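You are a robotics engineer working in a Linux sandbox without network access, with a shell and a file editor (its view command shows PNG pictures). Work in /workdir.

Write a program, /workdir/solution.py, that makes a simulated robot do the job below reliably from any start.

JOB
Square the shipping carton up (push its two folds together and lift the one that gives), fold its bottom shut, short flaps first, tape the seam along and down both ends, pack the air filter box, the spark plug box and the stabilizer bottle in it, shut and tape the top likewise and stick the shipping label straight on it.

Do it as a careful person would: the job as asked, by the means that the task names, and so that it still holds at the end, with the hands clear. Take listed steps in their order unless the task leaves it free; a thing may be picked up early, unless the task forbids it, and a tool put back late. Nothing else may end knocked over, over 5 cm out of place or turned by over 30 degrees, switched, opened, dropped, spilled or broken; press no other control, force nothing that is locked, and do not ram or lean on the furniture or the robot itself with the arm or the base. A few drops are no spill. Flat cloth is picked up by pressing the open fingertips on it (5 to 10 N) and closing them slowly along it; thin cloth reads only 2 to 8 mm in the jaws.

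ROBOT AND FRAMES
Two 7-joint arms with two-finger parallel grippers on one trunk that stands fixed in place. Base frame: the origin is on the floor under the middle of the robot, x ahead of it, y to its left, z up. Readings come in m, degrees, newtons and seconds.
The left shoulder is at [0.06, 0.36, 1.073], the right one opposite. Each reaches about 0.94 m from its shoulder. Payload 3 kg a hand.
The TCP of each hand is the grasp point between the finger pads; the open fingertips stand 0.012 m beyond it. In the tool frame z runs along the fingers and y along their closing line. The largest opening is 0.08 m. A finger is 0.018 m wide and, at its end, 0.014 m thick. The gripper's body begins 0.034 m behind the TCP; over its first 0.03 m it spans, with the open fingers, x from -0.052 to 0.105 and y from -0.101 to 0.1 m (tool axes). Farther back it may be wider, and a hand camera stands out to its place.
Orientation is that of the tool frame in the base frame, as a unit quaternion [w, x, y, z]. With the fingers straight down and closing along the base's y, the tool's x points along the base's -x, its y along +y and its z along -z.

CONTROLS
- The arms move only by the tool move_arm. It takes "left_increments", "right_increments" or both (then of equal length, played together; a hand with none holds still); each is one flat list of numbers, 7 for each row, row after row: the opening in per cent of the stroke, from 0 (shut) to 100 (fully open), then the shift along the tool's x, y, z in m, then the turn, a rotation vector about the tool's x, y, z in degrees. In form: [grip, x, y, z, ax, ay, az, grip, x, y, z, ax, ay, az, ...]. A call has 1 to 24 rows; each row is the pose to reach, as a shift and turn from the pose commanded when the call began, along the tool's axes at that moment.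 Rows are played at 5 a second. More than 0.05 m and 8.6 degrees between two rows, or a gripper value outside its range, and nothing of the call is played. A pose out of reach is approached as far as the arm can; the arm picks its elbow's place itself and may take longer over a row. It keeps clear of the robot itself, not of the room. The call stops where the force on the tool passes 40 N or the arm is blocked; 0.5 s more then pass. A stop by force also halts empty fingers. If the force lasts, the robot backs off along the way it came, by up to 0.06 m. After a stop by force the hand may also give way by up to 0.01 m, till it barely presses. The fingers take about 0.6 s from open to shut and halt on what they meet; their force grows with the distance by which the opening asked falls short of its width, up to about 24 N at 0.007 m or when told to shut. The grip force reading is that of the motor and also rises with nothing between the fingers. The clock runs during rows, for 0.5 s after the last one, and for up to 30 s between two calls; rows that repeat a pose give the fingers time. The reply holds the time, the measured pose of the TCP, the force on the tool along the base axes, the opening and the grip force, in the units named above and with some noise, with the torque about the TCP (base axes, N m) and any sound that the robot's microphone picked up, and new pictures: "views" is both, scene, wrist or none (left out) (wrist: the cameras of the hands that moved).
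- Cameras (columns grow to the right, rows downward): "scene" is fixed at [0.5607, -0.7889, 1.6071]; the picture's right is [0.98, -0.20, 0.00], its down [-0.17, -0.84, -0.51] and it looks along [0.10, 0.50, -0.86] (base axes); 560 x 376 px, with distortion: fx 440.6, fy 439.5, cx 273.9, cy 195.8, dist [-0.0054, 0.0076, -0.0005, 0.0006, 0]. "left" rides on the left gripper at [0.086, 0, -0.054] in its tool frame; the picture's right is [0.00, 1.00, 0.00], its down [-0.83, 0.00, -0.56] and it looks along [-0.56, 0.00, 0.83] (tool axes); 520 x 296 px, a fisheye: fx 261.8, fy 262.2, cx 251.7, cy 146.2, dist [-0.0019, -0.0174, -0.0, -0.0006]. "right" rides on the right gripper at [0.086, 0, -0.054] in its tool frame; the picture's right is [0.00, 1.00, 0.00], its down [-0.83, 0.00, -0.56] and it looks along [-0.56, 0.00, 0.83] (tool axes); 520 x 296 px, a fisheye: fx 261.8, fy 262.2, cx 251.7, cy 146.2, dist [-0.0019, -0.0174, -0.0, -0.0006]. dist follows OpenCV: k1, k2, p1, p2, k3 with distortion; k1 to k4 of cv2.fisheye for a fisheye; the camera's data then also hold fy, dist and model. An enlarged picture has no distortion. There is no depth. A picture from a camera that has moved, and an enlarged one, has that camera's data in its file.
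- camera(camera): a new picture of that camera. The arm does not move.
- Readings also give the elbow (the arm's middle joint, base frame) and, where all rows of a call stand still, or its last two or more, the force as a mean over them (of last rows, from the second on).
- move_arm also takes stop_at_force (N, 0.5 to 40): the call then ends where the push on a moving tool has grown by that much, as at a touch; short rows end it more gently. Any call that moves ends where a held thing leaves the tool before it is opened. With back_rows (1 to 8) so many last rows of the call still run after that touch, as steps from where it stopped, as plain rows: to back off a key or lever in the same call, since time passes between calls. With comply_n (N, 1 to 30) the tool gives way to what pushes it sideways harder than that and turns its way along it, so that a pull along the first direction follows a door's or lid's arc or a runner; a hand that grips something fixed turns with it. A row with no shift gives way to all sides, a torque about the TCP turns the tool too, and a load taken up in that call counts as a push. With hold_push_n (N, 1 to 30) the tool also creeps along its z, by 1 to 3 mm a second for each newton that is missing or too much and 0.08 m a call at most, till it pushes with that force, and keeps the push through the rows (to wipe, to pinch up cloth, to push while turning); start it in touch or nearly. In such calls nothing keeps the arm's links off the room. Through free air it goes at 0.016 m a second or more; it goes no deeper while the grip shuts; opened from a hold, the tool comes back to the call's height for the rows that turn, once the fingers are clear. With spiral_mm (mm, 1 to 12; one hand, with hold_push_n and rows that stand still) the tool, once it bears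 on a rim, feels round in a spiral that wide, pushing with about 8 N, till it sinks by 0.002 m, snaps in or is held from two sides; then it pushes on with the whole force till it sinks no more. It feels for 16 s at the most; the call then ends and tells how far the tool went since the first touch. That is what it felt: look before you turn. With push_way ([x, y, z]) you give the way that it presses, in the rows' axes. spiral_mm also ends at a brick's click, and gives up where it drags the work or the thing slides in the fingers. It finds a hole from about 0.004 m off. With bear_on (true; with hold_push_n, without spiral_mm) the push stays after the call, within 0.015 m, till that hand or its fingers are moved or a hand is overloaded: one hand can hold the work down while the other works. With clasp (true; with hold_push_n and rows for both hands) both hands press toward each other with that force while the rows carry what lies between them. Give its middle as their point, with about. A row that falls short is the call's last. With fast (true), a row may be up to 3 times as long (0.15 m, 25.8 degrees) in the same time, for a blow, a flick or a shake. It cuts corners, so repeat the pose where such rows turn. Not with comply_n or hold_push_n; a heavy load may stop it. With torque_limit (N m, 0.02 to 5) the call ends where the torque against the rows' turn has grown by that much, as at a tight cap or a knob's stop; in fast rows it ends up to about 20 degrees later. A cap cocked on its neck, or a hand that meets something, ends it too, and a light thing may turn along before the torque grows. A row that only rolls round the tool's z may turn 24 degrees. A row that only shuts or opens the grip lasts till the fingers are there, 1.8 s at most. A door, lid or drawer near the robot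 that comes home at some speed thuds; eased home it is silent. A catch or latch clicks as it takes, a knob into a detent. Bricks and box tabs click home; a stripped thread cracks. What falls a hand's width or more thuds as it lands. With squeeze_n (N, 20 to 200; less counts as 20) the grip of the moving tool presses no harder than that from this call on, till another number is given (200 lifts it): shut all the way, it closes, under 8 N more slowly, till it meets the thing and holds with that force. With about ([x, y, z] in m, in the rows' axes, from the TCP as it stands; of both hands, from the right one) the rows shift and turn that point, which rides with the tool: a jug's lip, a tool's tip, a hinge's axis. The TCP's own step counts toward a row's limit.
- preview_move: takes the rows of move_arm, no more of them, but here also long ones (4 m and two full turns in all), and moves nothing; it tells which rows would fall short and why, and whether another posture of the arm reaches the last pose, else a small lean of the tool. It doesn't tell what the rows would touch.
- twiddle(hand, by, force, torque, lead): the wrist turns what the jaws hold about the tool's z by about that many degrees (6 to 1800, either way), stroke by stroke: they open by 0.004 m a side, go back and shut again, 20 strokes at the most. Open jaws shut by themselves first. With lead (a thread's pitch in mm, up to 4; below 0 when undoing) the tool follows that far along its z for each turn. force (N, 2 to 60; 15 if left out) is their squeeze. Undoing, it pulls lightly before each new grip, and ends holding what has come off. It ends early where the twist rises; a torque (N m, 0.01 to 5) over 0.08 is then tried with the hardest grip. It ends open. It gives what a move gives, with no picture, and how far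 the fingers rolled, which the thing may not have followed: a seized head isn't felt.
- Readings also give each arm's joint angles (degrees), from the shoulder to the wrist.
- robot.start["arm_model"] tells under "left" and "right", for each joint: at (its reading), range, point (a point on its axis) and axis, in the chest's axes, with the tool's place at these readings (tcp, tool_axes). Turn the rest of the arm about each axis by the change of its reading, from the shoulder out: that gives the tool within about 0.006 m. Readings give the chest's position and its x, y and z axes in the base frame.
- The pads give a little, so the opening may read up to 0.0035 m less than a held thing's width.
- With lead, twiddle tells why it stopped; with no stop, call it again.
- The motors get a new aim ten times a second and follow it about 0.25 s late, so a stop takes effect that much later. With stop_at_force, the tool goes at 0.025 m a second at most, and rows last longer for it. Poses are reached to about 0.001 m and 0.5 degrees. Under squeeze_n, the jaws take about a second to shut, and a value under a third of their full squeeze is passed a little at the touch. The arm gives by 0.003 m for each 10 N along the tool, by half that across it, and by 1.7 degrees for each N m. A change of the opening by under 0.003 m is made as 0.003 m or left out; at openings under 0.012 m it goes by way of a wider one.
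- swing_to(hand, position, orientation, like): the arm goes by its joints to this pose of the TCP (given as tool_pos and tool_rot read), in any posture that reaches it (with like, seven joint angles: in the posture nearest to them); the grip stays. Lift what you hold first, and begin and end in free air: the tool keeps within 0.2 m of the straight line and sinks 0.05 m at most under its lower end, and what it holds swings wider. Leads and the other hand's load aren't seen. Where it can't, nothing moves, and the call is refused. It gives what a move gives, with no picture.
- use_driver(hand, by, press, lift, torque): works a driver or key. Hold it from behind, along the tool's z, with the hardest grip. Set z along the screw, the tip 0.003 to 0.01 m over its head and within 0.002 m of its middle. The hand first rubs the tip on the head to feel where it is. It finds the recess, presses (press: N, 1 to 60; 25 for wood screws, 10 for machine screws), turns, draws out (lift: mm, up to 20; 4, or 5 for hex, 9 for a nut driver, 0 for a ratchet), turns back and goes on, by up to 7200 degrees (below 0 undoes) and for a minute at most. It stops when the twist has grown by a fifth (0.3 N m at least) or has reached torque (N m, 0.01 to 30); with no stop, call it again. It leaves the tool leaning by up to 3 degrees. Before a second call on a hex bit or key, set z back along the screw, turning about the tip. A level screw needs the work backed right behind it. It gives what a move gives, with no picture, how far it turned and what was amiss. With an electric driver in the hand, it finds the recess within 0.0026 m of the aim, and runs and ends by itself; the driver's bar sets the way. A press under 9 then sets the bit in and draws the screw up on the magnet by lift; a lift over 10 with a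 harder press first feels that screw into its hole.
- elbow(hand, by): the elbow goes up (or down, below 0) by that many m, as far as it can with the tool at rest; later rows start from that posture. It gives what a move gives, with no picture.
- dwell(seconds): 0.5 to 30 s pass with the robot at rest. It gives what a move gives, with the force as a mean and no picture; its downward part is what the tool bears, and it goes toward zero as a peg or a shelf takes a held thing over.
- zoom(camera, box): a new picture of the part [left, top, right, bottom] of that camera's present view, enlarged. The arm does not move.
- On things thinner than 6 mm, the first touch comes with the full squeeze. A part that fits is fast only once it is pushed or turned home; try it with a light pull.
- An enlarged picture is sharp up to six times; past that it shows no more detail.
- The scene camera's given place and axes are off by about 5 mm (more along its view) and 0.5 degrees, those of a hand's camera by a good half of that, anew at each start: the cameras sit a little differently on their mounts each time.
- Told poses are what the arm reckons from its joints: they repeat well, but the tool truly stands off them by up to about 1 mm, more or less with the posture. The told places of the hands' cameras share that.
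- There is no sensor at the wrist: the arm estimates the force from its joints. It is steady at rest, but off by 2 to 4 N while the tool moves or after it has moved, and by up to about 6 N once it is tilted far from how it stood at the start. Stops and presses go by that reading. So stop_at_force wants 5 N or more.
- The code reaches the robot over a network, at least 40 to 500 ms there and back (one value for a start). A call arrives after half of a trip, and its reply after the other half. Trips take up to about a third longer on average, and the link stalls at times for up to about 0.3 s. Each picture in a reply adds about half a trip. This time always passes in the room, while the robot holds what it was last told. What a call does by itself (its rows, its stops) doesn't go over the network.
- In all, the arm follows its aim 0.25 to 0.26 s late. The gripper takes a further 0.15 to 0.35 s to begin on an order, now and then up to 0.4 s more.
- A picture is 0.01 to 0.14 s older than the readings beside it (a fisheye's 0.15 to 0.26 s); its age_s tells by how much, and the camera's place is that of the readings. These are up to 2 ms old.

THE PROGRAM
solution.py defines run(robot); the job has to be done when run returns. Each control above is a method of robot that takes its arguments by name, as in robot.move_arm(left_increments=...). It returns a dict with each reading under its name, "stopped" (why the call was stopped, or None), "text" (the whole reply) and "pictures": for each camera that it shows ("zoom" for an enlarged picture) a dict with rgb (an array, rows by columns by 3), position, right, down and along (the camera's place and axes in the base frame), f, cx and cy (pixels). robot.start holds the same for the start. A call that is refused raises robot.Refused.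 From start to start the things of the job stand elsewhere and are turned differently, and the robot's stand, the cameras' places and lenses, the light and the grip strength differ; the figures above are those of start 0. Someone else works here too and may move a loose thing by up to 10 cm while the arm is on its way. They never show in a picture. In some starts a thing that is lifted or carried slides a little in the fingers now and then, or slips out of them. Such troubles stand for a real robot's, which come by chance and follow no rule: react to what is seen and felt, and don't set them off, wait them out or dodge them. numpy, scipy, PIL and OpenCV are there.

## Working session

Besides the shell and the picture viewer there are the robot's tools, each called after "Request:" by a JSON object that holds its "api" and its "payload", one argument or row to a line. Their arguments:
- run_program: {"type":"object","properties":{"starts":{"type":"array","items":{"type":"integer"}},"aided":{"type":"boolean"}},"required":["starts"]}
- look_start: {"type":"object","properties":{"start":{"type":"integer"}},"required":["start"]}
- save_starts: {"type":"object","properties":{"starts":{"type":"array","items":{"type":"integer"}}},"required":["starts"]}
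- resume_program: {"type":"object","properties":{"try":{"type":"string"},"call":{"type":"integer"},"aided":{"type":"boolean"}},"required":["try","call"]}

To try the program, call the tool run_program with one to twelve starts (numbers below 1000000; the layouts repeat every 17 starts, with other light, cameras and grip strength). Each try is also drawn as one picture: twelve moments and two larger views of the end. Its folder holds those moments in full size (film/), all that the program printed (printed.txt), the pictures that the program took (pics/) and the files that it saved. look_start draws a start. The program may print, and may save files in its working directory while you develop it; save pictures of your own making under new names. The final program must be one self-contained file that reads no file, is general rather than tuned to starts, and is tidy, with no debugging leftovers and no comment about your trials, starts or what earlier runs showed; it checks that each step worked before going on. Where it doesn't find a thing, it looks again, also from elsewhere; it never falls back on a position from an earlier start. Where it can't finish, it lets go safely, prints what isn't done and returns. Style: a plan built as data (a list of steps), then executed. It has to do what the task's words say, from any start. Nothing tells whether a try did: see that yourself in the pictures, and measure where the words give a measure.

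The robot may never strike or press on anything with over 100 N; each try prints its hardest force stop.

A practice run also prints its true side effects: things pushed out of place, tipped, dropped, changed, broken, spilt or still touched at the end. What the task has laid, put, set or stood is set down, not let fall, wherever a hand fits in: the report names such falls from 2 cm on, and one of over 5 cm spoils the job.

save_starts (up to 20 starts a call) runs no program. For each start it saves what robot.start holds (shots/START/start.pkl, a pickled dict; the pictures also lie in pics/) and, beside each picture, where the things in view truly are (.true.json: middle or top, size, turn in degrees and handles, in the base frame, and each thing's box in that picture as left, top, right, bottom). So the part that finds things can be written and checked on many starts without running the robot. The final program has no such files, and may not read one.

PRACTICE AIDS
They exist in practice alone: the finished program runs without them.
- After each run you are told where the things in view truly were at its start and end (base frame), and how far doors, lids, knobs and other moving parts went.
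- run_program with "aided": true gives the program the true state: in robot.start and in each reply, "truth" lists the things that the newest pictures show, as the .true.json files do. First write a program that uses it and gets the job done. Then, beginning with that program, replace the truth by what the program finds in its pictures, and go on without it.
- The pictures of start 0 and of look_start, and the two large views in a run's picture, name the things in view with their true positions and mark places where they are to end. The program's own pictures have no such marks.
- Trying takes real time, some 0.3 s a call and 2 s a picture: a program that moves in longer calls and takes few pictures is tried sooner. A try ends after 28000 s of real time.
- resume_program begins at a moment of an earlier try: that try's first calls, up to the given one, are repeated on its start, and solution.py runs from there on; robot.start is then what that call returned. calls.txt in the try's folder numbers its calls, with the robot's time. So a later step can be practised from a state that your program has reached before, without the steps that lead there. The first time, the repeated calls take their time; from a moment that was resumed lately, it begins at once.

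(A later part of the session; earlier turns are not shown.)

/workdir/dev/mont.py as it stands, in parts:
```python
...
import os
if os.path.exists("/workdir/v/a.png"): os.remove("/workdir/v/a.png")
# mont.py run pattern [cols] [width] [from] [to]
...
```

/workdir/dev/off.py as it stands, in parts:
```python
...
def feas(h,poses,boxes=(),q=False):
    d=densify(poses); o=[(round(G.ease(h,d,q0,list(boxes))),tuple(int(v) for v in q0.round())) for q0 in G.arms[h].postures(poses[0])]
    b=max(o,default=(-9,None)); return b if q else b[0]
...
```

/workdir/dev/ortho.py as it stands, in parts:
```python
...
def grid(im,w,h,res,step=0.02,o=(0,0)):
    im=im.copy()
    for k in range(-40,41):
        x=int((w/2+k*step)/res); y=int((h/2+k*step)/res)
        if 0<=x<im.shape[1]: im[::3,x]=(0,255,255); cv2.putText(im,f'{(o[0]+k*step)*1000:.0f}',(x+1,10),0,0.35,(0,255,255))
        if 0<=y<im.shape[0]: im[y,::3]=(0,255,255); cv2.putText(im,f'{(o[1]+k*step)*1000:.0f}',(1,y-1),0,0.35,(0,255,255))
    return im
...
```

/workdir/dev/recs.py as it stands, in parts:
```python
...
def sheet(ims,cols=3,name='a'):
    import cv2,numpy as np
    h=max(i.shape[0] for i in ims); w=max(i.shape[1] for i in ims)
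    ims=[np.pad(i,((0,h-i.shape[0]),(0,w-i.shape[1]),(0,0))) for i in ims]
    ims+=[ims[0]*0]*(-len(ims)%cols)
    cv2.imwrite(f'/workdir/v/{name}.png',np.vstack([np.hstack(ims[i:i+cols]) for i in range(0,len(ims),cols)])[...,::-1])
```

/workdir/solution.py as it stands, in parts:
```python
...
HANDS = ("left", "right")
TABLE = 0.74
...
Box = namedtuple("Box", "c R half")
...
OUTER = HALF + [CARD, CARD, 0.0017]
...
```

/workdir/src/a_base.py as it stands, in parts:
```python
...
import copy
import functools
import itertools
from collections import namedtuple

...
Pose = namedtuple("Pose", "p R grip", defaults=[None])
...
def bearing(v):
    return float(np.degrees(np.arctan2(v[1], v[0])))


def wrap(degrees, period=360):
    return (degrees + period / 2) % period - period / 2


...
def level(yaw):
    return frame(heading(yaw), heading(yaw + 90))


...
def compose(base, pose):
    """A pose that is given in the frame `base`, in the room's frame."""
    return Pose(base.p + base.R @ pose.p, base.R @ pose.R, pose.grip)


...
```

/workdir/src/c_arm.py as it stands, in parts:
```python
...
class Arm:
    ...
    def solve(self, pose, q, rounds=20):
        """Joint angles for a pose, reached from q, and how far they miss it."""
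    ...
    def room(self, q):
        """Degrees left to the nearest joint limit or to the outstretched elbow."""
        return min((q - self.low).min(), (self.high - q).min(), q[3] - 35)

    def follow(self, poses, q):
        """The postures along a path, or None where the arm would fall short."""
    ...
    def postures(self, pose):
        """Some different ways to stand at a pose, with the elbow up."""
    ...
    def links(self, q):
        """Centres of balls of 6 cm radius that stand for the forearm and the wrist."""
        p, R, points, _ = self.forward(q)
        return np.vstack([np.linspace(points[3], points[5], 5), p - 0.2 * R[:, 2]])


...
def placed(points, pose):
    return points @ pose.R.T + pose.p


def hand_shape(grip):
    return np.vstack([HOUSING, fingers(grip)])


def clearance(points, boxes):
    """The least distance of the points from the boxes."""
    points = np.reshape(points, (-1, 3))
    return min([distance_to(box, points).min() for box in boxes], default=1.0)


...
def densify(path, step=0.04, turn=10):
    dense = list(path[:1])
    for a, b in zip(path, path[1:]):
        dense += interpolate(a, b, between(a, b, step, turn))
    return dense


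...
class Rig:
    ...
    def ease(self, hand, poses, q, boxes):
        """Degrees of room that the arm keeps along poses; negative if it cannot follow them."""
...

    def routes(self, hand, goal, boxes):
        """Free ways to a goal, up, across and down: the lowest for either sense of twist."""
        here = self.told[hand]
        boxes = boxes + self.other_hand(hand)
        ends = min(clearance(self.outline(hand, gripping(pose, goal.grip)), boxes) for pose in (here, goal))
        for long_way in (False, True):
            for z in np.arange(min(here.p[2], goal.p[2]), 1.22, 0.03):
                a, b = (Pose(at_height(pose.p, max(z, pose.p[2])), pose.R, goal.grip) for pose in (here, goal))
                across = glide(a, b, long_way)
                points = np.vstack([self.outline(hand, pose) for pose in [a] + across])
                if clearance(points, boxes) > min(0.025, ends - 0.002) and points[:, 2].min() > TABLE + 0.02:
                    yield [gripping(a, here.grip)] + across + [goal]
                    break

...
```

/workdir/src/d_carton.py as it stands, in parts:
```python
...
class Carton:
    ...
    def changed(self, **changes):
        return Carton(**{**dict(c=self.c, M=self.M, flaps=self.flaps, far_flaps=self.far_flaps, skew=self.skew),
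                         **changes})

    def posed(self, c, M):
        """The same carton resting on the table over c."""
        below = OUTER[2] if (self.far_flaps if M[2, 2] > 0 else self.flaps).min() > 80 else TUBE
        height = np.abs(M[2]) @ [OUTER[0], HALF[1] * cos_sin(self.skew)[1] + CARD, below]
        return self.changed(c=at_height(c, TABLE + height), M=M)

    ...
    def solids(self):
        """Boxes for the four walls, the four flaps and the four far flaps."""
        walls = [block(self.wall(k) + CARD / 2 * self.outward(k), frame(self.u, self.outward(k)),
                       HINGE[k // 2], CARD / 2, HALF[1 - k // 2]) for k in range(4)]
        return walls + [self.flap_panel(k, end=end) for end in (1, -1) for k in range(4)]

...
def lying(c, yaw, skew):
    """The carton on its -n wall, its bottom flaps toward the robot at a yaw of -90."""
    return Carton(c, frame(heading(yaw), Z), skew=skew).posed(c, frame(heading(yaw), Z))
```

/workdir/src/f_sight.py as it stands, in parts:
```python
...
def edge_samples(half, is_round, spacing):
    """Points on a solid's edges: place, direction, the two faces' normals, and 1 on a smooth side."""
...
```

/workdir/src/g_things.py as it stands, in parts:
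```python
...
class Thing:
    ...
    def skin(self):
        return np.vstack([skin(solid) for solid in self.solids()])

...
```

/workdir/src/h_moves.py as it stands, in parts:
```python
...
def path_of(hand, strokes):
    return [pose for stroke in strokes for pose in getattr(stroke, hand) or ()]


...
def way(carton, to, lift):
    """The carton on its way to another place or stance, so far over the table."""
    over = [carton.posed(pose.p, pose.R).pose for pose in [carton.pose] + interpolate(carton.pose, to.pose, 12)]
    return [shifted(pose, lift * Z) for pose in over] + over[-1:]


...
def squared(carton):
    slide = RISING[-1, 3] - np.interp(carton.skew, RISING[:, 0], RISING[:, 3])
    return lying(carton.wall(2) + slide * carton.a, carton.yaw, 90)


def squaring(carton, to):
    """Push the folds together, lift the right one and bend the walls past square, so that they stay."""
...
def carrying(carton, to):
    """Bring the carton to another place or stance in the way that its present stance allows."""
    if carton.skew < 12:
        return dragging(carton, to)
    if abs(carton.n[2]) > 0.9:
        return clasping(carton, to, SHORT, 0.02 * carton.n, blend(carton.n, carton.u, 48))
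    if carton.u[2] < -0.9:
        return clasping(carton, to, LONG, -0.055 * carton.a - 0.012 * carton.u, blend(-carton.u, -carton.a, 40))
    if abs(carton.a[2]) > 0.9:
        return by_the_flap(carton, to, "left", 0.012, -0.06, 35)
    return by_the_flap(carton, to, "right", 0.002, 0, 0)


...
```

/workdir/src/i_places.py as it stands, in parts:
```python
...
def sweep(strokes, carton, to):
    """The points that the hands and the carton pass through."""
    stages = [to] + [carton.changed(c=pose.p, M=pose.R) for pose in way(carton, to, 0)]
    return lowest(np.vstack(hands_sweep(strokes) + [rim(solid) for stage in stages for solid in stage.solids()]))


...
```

```bash
cd /workdir; python3 - <<'EOF'
s=open('/tmp/t.py').read(); s=s[:s.index('t0=time.time()')]; open('dev/planlib.py','w').write(s)
EOF
cat > /tmp/t.py <<'EOF'
exec(open('/workdir/dev/planlib.py').read())
import matplotlib; matplotlib.use('Agg'); import matplotlib.pyplot as plt
K=lying(SHARED,-90,2); fig,ax=plt.subplots(2,4,figsize=(16,9)); ax=ax.ravel(); i=0
for s in PLAN:
    to=s.after(K)
    if s.goal in('sq','S1','S2','l','t','S3','S4','ss') and i<8:
        P=sweep(s.strokes(K,to),K,to); P=P[P[:,2]<0.85]
        ax[i].scatter(-P[:,1],P[:,0],c=P[:,2],s=14,vmin=0.74,vmax=0.85,cmap='jet'); ax[i].set_title(s.goal); ax[i].set_aspect('equal'); ax[i].set_xlim(-0.12,0.6); ax[i].set_ylim(0.45,0.95); ax[i].grid()
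        for n,col in((0,'k'),(9,'m'),(5,'g'),(15,'c')):
            for sol in B(n).solids(*GOODS)[:-1]:
                q=rim(sol); ax[i].plot(-q[:,1],q[:,0],col+'.',ms=1)
        i+=1
    K=to.posed(SHARED,to.M) if s.goal!='sq' else to
plt.tight_layout(); plt.savefig('/workdir/v/a.png',dpi=90)
EOF
python3 /tmp/t.py
```

```text
Traceback (most recent call last):
  File "/tmp/t.py", line 2, in <module>
    import matplotlib; matplotlib.use('Agg'); import matplotlib.pyplot as plt
    ^^^^^^^^^^^^^^^^^
ModuleNotFoundError: No module named 'matplotlib'
```

```bash
cd /workdir; cat >> dev/planlib.py <<'EOF'
def plot(P,boxes=(),title='',res=0.0018):
    im=np.full((290,400,3),255,np.uint8); px=lambda p:(int((0.13-p[1])/res),int((0.96-p[0])/res))
    for x in np.arange(.5,.96,.1): im[px((x,0))[1]]=215
    for y in np.arange(-.5,.11,.1): im[:,px((0,y))[0]]=215
    col=cv2.applyColorMap(np.uint8(np.clip((P[:,2]-.74)/.11,0,1)*255)[:,None],cv2.COLORMAP_JET)[:,0,::-1]
    for p,c in sorted(zip(P.tolist(),col.tolist()),key=lambda t:-t[0][2]):
        if p[2]<.85: cv2.circle(im,px(p),2,c,-1)
    for b,c in boxes:
        for p in edge_samples(tuple(b.half),b.round,0.004)[:,:3]@b.R.T+b.c: cv2.circle(im,px(p),0,c,-1)
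    cv2.putText(im,title,(3,18),0,0.6,(0,0,0),2); return im
EOF
cat > /tmp/t.py <<'EOF'
exec(open('/workdir/dev/planlib.py').read())
K=lying(SHARED,-90,2); ims=[]
bx=[(s,c) for n,c in((0,(0,0,0)),(9,(255,0,255)),(5,(0,160,0))) for s in B(n).solids(*GOODS)[:-1]]
for s in PLAN:
    to=s.after(K)
    if s.goal in('sq','S1','S2','S3','S4','ss'):
        ims.append(plot(sweep(s.strokes(K,to),K,to),bx,s.goal))
    K=to.posed(SHARED,to.M)
sheet(ims,3)
EOF
python3 /tmp/t.py
```

```text
(no output)
```

View /workdir/v/a.png

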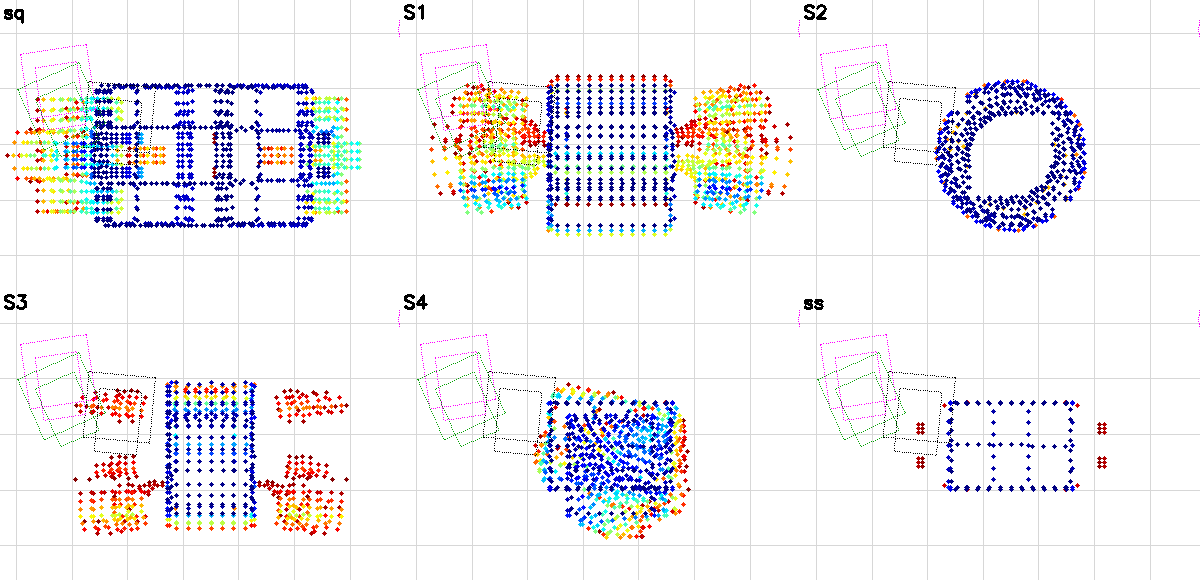

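```bash
cd /workdir; cat > src/i_places.py <<'EOF'


# ---------------------------------------------------------------- choosing places

SHARED = np.array([0.68, -0.26, 0])  # about here both arms reach, and the feeder and the gun leave room
STRETCH = 0.705


def lowest(points):
    """Of the points over each small patch of the table, the lowest."""
    points = points[np.argsort(points[:, 2])]
    return points[np.unique(np.round(points[:, :2] / 0.008), axis=0, return_index=True)[1]]


def rim(box):
    """Points along a box's edges."""
    return edge_samples(tuple(box.half), box.round, 0.02)[:, :3] @ box.R.T + box.c


def part(items, first, last):
    return items[int(first * len(items)):int(np.ceil(last * len(items)))]


def hands_sweep(strokes, span=(0, 1)):
    return [placed(hand_shape(pose.grip), pose) for hand in HANDS
            for pose in densify(part(path_of(hand, strokes), *span), 0.025)]


def sweep(strokes, carton, to, span=(0, 1)):
    """The points that the hands and the carton pass through."""
    stages = [carton.changed(c=pose.p, M=pose.R) for pose in way(carton, to, 0)[:-1]] + [to]
    return lowest(np.vstack(hands_sweep(strokes, span)
                            + [rim(solid) for stage in part(stages, *span) for solid in stage.solids()]))


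def excess(value, easy, hard):
    """A cost that is 0 up to an easy value and 1 at a hard one, and steep beyond that."""
    share = np.maximum((value - easy) / (hard - easy), 0)
    return share ** 3 + 30 * np.maximum(share - 1, 0)


class Station:
    """The steps that are done in one place, from the carry that leads there to the one that leads away."""

    def __init__(self, carton, steps):
        self.first = steps[0].after(carton)
        points, feet, poses = [], [], {hand: [] for hand in HANDS}
        for step in steps:
            to = step.after(carton)
            strokes = step.strokes(carton, to)
            span = (0.6, 1) if step is steps[0] else (0, 0.4) if step.strokes is carrying else (0, 1)
            points.append(sweep(strokes, carton, to, span))
            feet += [skin(Box(to.c, to.M, OUTER))] * (span[1] == 1)
            for hand in HANDS:
                poses[hand] += [(pose.p, pose.R[:, 2]) for pose in part(path_of(hand, strokes), *span)]
            carton = to
        self.points, self.feet = lowest(np.vstack(points)), np.vstack(feet)
        self.poses = {hand: np.swapaxes(pairs, 0, 1) for hand, pairs in poses.items() if pairs}

    def moved(self, points, dx, dy, turn):
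        return (points - self.first.c) @ level(turn).T + self.first.c + [dx, dy, 0]

    def strain(self, bench, *shift):
        """What it costs in reach, and in overhang at the table's edge, to do the steps so far off."""
        stretch = max(bench.rig.arms[hand].stretch(self.moved(places, *shift), ways @ level(shift[2]).T).max()
                      for hand, (places, ways) in self.poses.items())
        overhang = bench.front - self.moved(self.feet, *shift)[:, 0].min()
        return excess(stretch, 0.64, STRETCH) + excess(overhang, -0.02, 0.02)

    def crowding(self, bench, *shift):
        """What it costs in nearness to the things that have to stay where they are."""
        return excess(clearance(self.moved(self.points, *shift), bench.solids(*GOODS)), 0.05, 0.008)

    def best_place(self, bench):
        shifts = list(itertools.product(np.arange(-0.1, 0.09, 0.01), np.arange(-0.14, 0.11, 0.01), range(-20, 31, 5)))
        costs = [self.strain(bench, *shift) + np.sum(np.square(shift) / [0.1, 0.1, 2000]) for shift in shifts]
        least, best = np.inf, None
        for cost, shift in sorted(zip(costs, shifts)):
            if cost >= least:
                break
            least, best = min((least, best), (cost + self.crowding(bench, *shift), shift))
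        self.info = least, best
        return self.first.moved(*best)
EOF
sed -i 's/clasping(carton, to, SHORT, 0.02 \* carton.n, blend(carton.n, carton.u, 48))/clasping(carton, to, SHORT, 0.03 * carton.n + 0.018 * carton.u, blend(carton.n, carton.u, 54))/' src/h_moves.py
cat >> dev/planlib.py <<'EOF'
def stations():
    K=lying(SHARED,-90,2); ST={}
    for i,s in enumerate(PLAN):
        if s.carries:
            j=next((j for j in range(i+1,len(PLAN)) if PLAN[j].carries),len(PLAN))
            K=K.posed(SHARED,K.M); ST[s.goal]=Station(K,PLAN[i:j+1])
        K=s.after(K)
    return ST
def chain(n,ST):
    b=B(n); K=lying(*L[n]['flat'],2); out=[]
    for s in PLAN:
        to=ST[s.goal].best_place(b) if s.carries else s.after(K)
        out.append((s,K,to,s.strokes(K,to))); K=to
    return b,out
EOF
cat > /tmp/t.py <<'EOF'
exec(open('/workdir/dev/planlib.py').read())
ST=stations(); t0=time.time()
for n in(0,4,5,9,15,3,14):
    b,out=chain(n,ST); o=f'{n:2d}'
    for s,K,to,st in out:
        c=clearance(sweep(st,K,to),b.solids(*GOODS))
        r=max(G.arms[h].stretch(p.p,p.R[:,2]) for h in HANDS for p in path_of(h,st))
        e=min(feas(h,path_of(h,st),b.solids(*GOODS)) for h in HANDS if path_of(h,st))
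        o+=f" | {s.goal}"+(f"({to.c[0]*100:.0f},{to.c[1]*100:.0f},{ST[s.goal].info[1][2]})" if s.carries else '')+f" {c*1000:.0f}/{r*100:.0f}/{e}"
    print(o,round(time.time()-t0))
EOF
python3 /tmp/t.py
```

```text
 0 | F(61,-39,15) 38/52/50 | sq 24/66/-1 | S1(61,-40,0) 7/68/-1 | s 88/69/27 | S2(64,-31,0) 87/52/37 | l 86/69/23 | t 23/70/20 | S3(60,-33,10) 27/65/32 | S4(63,-31,5) 52/65/42 | ss 40/66/40 | S5(65,-25,0) 25/51/39 | sl 25/67/36 | p 25/58/57 | r 25/61/45 | S6(62,-31,5) 25/51/26 | s 35/63/46 | S7(64,-26,0) 40/50/25 | l 30/66/36 | t 32/65/17 | lab 40/63/33 15
 4 | F(61,-26,5) 24/60/49 | sq 46/60/22 | S1(63,-25,5) 32/64/41 | s 75/59/57 | S2(64,-28,0) 75/52/43 | l 89/67/33 | t 37/67/17 | S3(63,-26,0) 44/63/21 | S4(65,-26,0) 51/60/58 | ss 56/65/42 | S5(65,-23,0) 42/51/45 | sl 42/65/41 | p 42/58/58 | r 42/60/47 | S6(66,-26,0) 39/51/35 | s 48/64/45 | S7(65,-24,0) 48/51/35 | l 48/66/38 | t 48/66/18 | lab 48/62/33 24
 5 | F(63,-33,15) 41/61/48 | sq 40/63/5 | S1(61,-36,0) 38/66/22 | s 128/66/40 | S2(65,-25,0) 113/53/37 | l 113/66/38 | t 49/66/17 | S3(63,-32,5) 43/64/21 | S4(65,-25,0) 82/63/51 | ss 49/64/45 | S5(66,-22,0) 68/52/46 | sl 47/65/41 | p 81/59/56 | r 81/60/47 | S6(64,-29,5) 86/52/30 | s 45/63/46 | S7(65,-24,0) 103/51/30 | l 36/66/38 | t 64/66/18 | lab 103/62/33 34
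 9 | F(67,-30,15) 58/58/53 | sq 36/64/7 | S1(66,-34,0) 28/69/21 | s 116/68/29 | S2(70,-21,-5) 94/57/47 | l 94/69/26 | t 31/68/19 | S3(65,-29,5) 42/65/21 | S4(67,-23,0) 79/62/53 | ss 56/65/43 | S5(70,-18,0) 62/57/51 | sl 37/67/36 | p 62/65/51 | r 62/63/49 | S6(68,-25,5) 62/56/38 | s 40/64/45 | S7(70,-19,-5) 75/54/39 | l 28/68/29 | t 28/68/20 | lab 75/61/29 43
15 | F(61,-29,5) 3/55/50 | sq 43/61/19 | S1(62,-31,5) 26/66/37 | s 87/62/52 | S2(64,-30,0) 80/52/39 | l 80/68/27 | t 26/69/19 | S3(63,-27,5) 41/62/25 | S4(63,-27,0) 47/61/56 | ss 54/64/46 | S5(65,-26,0) 41/51/41 | sl 41/67/34 | p 41/57/57 | r 41/61/44 | S6(64,-26,0) 38/51/31 | s 48/62/48 | S7(65,-26,0) 41/51/31 | l 41/67/33 | t 38/66/19 | lab 41/63/32 52
 3 | F(66,-25,0) 88/63/45 | sq 71/64/23 | S1(67,-24,0) 50/65/32 | s 152/63/50 | S2(70,-19,-5) 145/58/49 | l 145/68/31 | t 89/68/19 | S3(66,-25,0) 96/65/18 | S4(67,-23,0) 176/60/59 | ss 122/65/43 | S5(70,-17,0) 119/57/51 | sl 94/66/38 | p 108/65/50 | r 108/63/49 | S6(68,-21,0) 119/56/41 | s 46/63/47 | S7(70,-19,-5) 144/54/41 | l 109/68/29 | t 138/68/20 | lab 144/61/29 60
14 | F(64,-21,0) 29/52/57 | sq 42/61/29 | S1(63,-23,0) 44/61/38 | s 105/59/54 | S2(65,-24,0) 136/53/45 | l 145/65/41 | t 104/66/16 | S3(66,-25,0) 55/65/18 | S4(66,-24,0) 124/60/59 | ss 77/65/44 | S5(66,-21,0) 124/52/48 | sl 95/65/43 | p 109/60/56 | r 70/60/48 | S6(64,-25,-10) 125/52/33 | s 40/64/44 | S7(65,-24,0) 127/51/32 | l 75/66/38 | t 144/66/18 | lab 144/62/33 69
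```

```bash
cd /workdir; cat > /tmp/t.py <<'EOF'
exec(open('/workdir/dev/planlib.py').read())
ST=stations(); print(G.arms['left'].low,G.arms['left'].high)
for n in(0,5):
  b,out=chain(n,ST)
  for s,K,to,st in out[1:3]:
    for h in HANDS:
        A=G.arms[h]; d=densify(path_of(h,st)); print(n,s.goal,h,feas(h,d),feas(h,d,b.solids(*GOODS)))
        if feas(h,d,b.solids(*GOODS))<10:
          for q in A.postures(d[0]):
            Q=[];M=[]
            for p in d:
                q,m=A.solve(p,q); Q.append(q); M.append(m)
            i=int(np.argmin([A.room(q) for q in Q])); lk=np.vstack([A.links(q) for q in Q])
            print('   ',Q[0].round(),i,len(Q),Q[i].round(),round(max(M),4),round(clearance(lk,b.solids(*GOODS)),3),round(lk[:,2].min()-TABLE,3))
EOF
python3 /tmp/t.py
```

```text
[-164.  -99. -164.    6. -164.  -33. -209.] [164.  99. 164. 174. 164. 179. 119.]
0 sq left -1 -1
    [  17.   67.   42.   78.  -48.   46. -185.] 14 19 [   7.   83.   43.   84.  -60.  -26. -190.] 0.0012 0.139 0.03
0 sq right 51 51
0 S1 left -1 -1
    [  2.  69.  54.  92. 145.  30. -81.] 11 19 [ 15.  98. 102.  37. 139. -29. -56.] 0.2007 0.194 0.131
0 S1 right 32 32
5 sq left 5 5
    [   6.   65.   46.   86.  -54.   45. -185.] 13 19 [   2.   90.   46.   76.  -83.  -23. -175.] 0.001 0.118 0.03
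    [ 90.  82. -68.  85.  87.  66. 111.] 3 19 [ 87.  84. -67.  78.  87.  66. 114.] 0.0013 0.141 0.109
5 sq right 54 54
5 S1 left 22 22
5 S1 right 40 40
```

```bash
cd /workdir; cat > /tmp/t.py <<'EOF'
exec(open('/workdir/dev/planlib.py').read())
ST=stations(); b=B(0); s=ST['F']; A=G.arms['left']
for t in range(-10,31,5):
  o=f'{t:3d}'
  for x in(0.58,0.60,0.62,0.64):
    for y in np.arange(-0.27,-0.45,-0.01):
        sh=(x-SHARED[0],y-SHARED[1],t); c=clearance(s.moved(s.points,*sh),b.solids(*GOODS))
        if c>0.01: break
    else: o+=' | --'; continue
    K=s.first.moved(*sh); K2=squared(K); p=path_of('left',squaring(K,K2)); p2=part(path_of('left',carrying(K2,K2.posed(K2.c,level(K.yaw)))),0,1)
    o+=f' | {x},{y:.2f} sq{feas("left",p)} tip{feas("left",p2[:6])}/{feas("left",p2)}'
  print(o)
K=lying([0.662,-0.268,0],-93,2); d=densify(path_of('left',squaring(K,squared(K))))
for q in A.postures(d[0]): print([q.round().astype(int).tolist() for q in A.follow(d,q)[::3]])
EOF
python3 /tmp/t.py; grep -n "left" runs/011_*/calls.txt | head -3
```

```text
-10 | -- | -- | -- | --
 -5 | -- | -- | -- | --
  0 | -- | -- | -- | --
  5 | 0.58,-0.36 sq11 tip36/36 | 0.6,-0.44 sq-1 tip30/30 | -- | --
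 10 | 0.58,-0.34 sq10 tip26/26 | 0.6,-0.37 sq4 tip27/27 | -- | --
 15 | 0.58,-0.28 sq13 tip20/19 | 0.6,-0.35 sq3 tip18/16 | 0.62,-0.38 sq-1 tip20/16 | --
 20 | 0.58,-0.27 sq9 tip11/11 | 0.6,-0.31 sq3 tip10/10 | 0.62,-0.36 sq-1 tip9/9 | 0.64,-0.38 sq-1 tip11/11
 25 | 0.58,-0.27 sq3 tip3/3 | 0.6,-0.29 sq-1 tip3/3 | 0.62,-0.33 sq-1 tip-1/-1 | 0.64,-0.37 sq-1 tip-1/-1
 30 | 0.58,-0.27 sq-1 tip-1/-1 | 0.6,-0.27 sq-1 tip-1/-1 | 0.62,-0.30 sq-1 tip-1/-1 | 0.64,-0.34 sq-1 tip-9/-9
[[58, 65, -35, 74, 50, 52, 96], [62, 71, -42, 68, 58, 56, 96], [58, 66, -36, 75, 70, 52, 82], [48, 63, -23, 76, 89, 53, 62], [39, 63, -14, 76, 100, 60, 49], [37, 52, -16, 87, 95, 63, 49], [47, 37, -29, 96, 70, 58, 69]]
```

```bash
cd /workdir; python3 - <<'EOF'
def sub(f,a,b):
    s=open(f).read(); assert s.count(a)==1,(f,a,s.count(a)); open(f,'w').write(s.replace(a,b))
s=open('src/i_places.py').read(); s=s[:s.index('class Station')]+'''class Station:
    """The steps that are done in one place, from the carry that leads there to the one that leads away."""

    def __init__(self, bench, carton, steps):
        self.bench, self.arms = bench, bench.rig.arms
        carton = carton.posed(SHARED, carton.M)
        self.first, self.paths, self.eases = steps[0].after(carton), [], {}
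        points, feet = [], []
        for step in steps:
            to = step.after(carton)
            strokes = step.strokes(carton, to)
            span = (0.6, 1) if step is steps[0] else (0, 0.4) if step.strokes is carrying else (0, 1)
            points.append(sweep(strokes, carton, to, span))
            feet += [skin(Box(to.c, to.M, OUTER))] * (span[1] == 1)
            self.paths += [(hand, part(path_of(hand, strokes), *span)) for hand in HANDS if path_of(hand, strokes)]
            carton = to
        self.points, self.feet = lowest(np.vstack(points)), np.vstack(feet)
        self.tools = [(hand, np.array([pose.p for pose in path]), np.array([pose.R[:, 2] for pose in path]))
                      for hand, path in self.paths]

    def motion(self, dx, dy, turn):
        return Pose(self.first.c + [dx, dy, 0] - level(turn) @ self.first.c, level(turn))

    def strain(self, *shift):
        """What it costs in reach, and in overhang at the table's edge, to do the steps so far off."""
        motion = self.motion(*shift)
        stretch = max(self.arms[hand].stretch(placed(places, motion), ways @ motion.R.T).max()
                      for hand, places, ways in self.tools)
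        return excess(stretch, 0.64, STRETCH) + excess(self.bench.front - placed(self.feet, motion)[:, 0].min(), -0.02, 0.02)

    def crowding(self, *shift):
        """What it costs in nearness to the things that have to stay where they are."""
        return excess(clearance(placed(self.points, self.motion(*shift)), self.bench.solids(*GOODS)), 0.05, 0.008)

    def cramp(self, dx, dy, turn):
        """What it costs in nearness to the joints' limits."""
        cell = round(dx / 0.025), round(dy / 0.04), turn
        if cell not in self.eases:
            self.eases[cell] = min(self.bench.rig.best_ease(hand, [compose(self.motion(dx, dy, turn), pose) for pose in path])
                                   for hand, path in self.paths)
        return excess(self.eases[cell], 16, 3)

    def best_place(self):
        """The carton at the cheapest place; the costs that take long are reckoned only where they matter."""
        shifts = itertools.product(np.arange(-0.11, 0.09, 0.01), np.arange(-0.14, 0.11, 0.01), range(-20, 21, 5))
        queue = sorted((np.sum(np.square(shift) / [0.1, 0.1, 2000]), 0, shift) for shift in shifts)
        costs = self.strain, self.crowding, self.cramp
        while True:
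            cost, known, shift = heapq.heappop(queue)
            if known == len(costs):
                return self.first.moved(*shift)
            heapq.heappush(queue, (cost + costs[known](*shift), known + 1, shift))
'''
open('src/i_places.py','w').write(s)
sub('src/a_base.py','import functools\n','import functools\nimport heapq\n')
sub('src/c_arm.py','''    def routes(self, hand, goal, boxes):''','''    def best_ease(self, hand, path):
        """The room that the arm keeps along a path if it starts in its best posture for it."""
        return max((self.ease(hand, densify(path, 0.06, 20), q, []) for q in self.arms[hand].postures(path[0])), default=-1)

    def routes(self, hand, goal, boxes):''')
s=open('dev/planlib.py').read(); s=s[:s.index('def stations')]+'''def chain(n):
    b=B(n); K=lying(*L[n]['flat'],2); out=[]
    for i,s in enumerate(PLAN):
        j=next((j for j in range(i+1,len(PLAN)) if PLAN[j].carries),len(PLAN))
        to=Station(b,K,PLAN[i:j+1]).best_place() if s.carries else s.after(K)
        out.append((s,K,to,s.strokes(K,to))); K=to
    return b,out
'''
open('dev/planlib.py','w').write(s)
EOF
cat > /tmp/t.py <<'EOF'
exec(open('/workdir/dev/planlib.py').read())
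t0=time.time(); CH={}
for n in map(int,sys.argv[1:]):
    b,out=chain(n); o=f'{n:2d} {time.time()-t0:.0f}s'; CH[n]=[(K.c,K.M,K.skew,to.c,to.M) for s,K,to,st in out]
    for s,K,to,st in out:
        c=clearance(sweep(st,K,to),b.solids(*GOODS))
        r=max(G.arms[h].stretch(p.p,p.R[:,2]) for h in HANDS for p in path_of(h,st))
        e=min(feas(h,path_of(h,st),b.solids(*GOODS)) for h in HANDS if path_of(h,st))
        if s.carries or c<.02 or r>.69 or e<15: o+=f" | {s.goal}"+(f"({to.c[0]*100:.0f},{to.c[1]*100:.0f},{wrap(bearing(to.n if abs(to.n[2])<.5 else to.a),90):.0f})" if s.carries else '')+f" {c*1000:.0f}/{r*100:.0f}/{e}"
    print(o); t0=time.time()
EOF
python3 /tmp/t.py 0 15 3 & python3 /tmp/t.py 5 9 14; wait
```

```text
 5 9s | F(62,-28,15) 33/61/48 | sq 34/59/12 | S1(61,-36,0) 38/66/24 | S2(65,-25,0) 113/53/37 | S3(63,-32,5) 43/64/21 | S4(65,-25,0) 82/63/51 | S5(66,-22,0) 68/52/46 | S6(64,-29,5) 86/52/30 | S7(65,-24,0) 103/51/30
 9 9s | F(65,-28,10) 48/58/53 | S1(66,-34,0) 28/69/21 | S2(70,-21,-5) 94/57/47 | S3(65,-29,5) 42/65/21 | S4(67,-23,0) 79/62/53 | S5(70,-18,0) 62/57/51 | S6(68,-25,5) 62/56/38 | S7(70,-19,-5) 75/54/39
14 4s | F(64,-21,-0) 29/52/57 | S1(63,-23,0) 44/61/38 | S2(65,-24,0) 136/53/45 | S3(66,-25,-0) 55/65/18 | S4(66,-24,0) 124/60/59 | S5(66,-21,0) 124/52/48 | S6(64,-25,-10) 125/52/33 | S7(65,-24,0) 127/51/32
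 0 18s | F(58,-36,5) 30/52/45 | sq 6/64/11 | S1(61,-40,0) 7/68/23 | S2(64,-31,0) 87/52/37 | l 86/69/23 | t 23/70/20 | S3(60,-33,10) 27/65/32 | S4(63,-31,5) 52/65/42 | S5(65,-25,0) 25/51/39 | S6(62,-31,5) 25/51/26 | S7(64,-26,0) 40/50/25
15 7s | F(61,-29,5) 3/55/50 | S1(62,-31,5) 26/66/37 | S2(64,-30,0) 80/52/39 | S3(63,-27,5) 41/62/25 | S4(63,-27,0) 47/61/56 | S5(65,-26,0) 41/51/41 | S6(64,-26,0) 38/51/31 | S7(65,-26,0) 41/51/31
 3 5s | F(66,-25,-0) 88/63/45 | S1(67,-24,0) 50/65/32 | S2(70,-19,-5) 145/58/49 | S3(66,-25,-0) 96/65/18 | S4(67,-23,0) 176/60/59 | S5(70,-17,0) 119/57/51 | S6(68,-21,0) 119/56/41 | S7(70,-19,-5) 144/54/41
```

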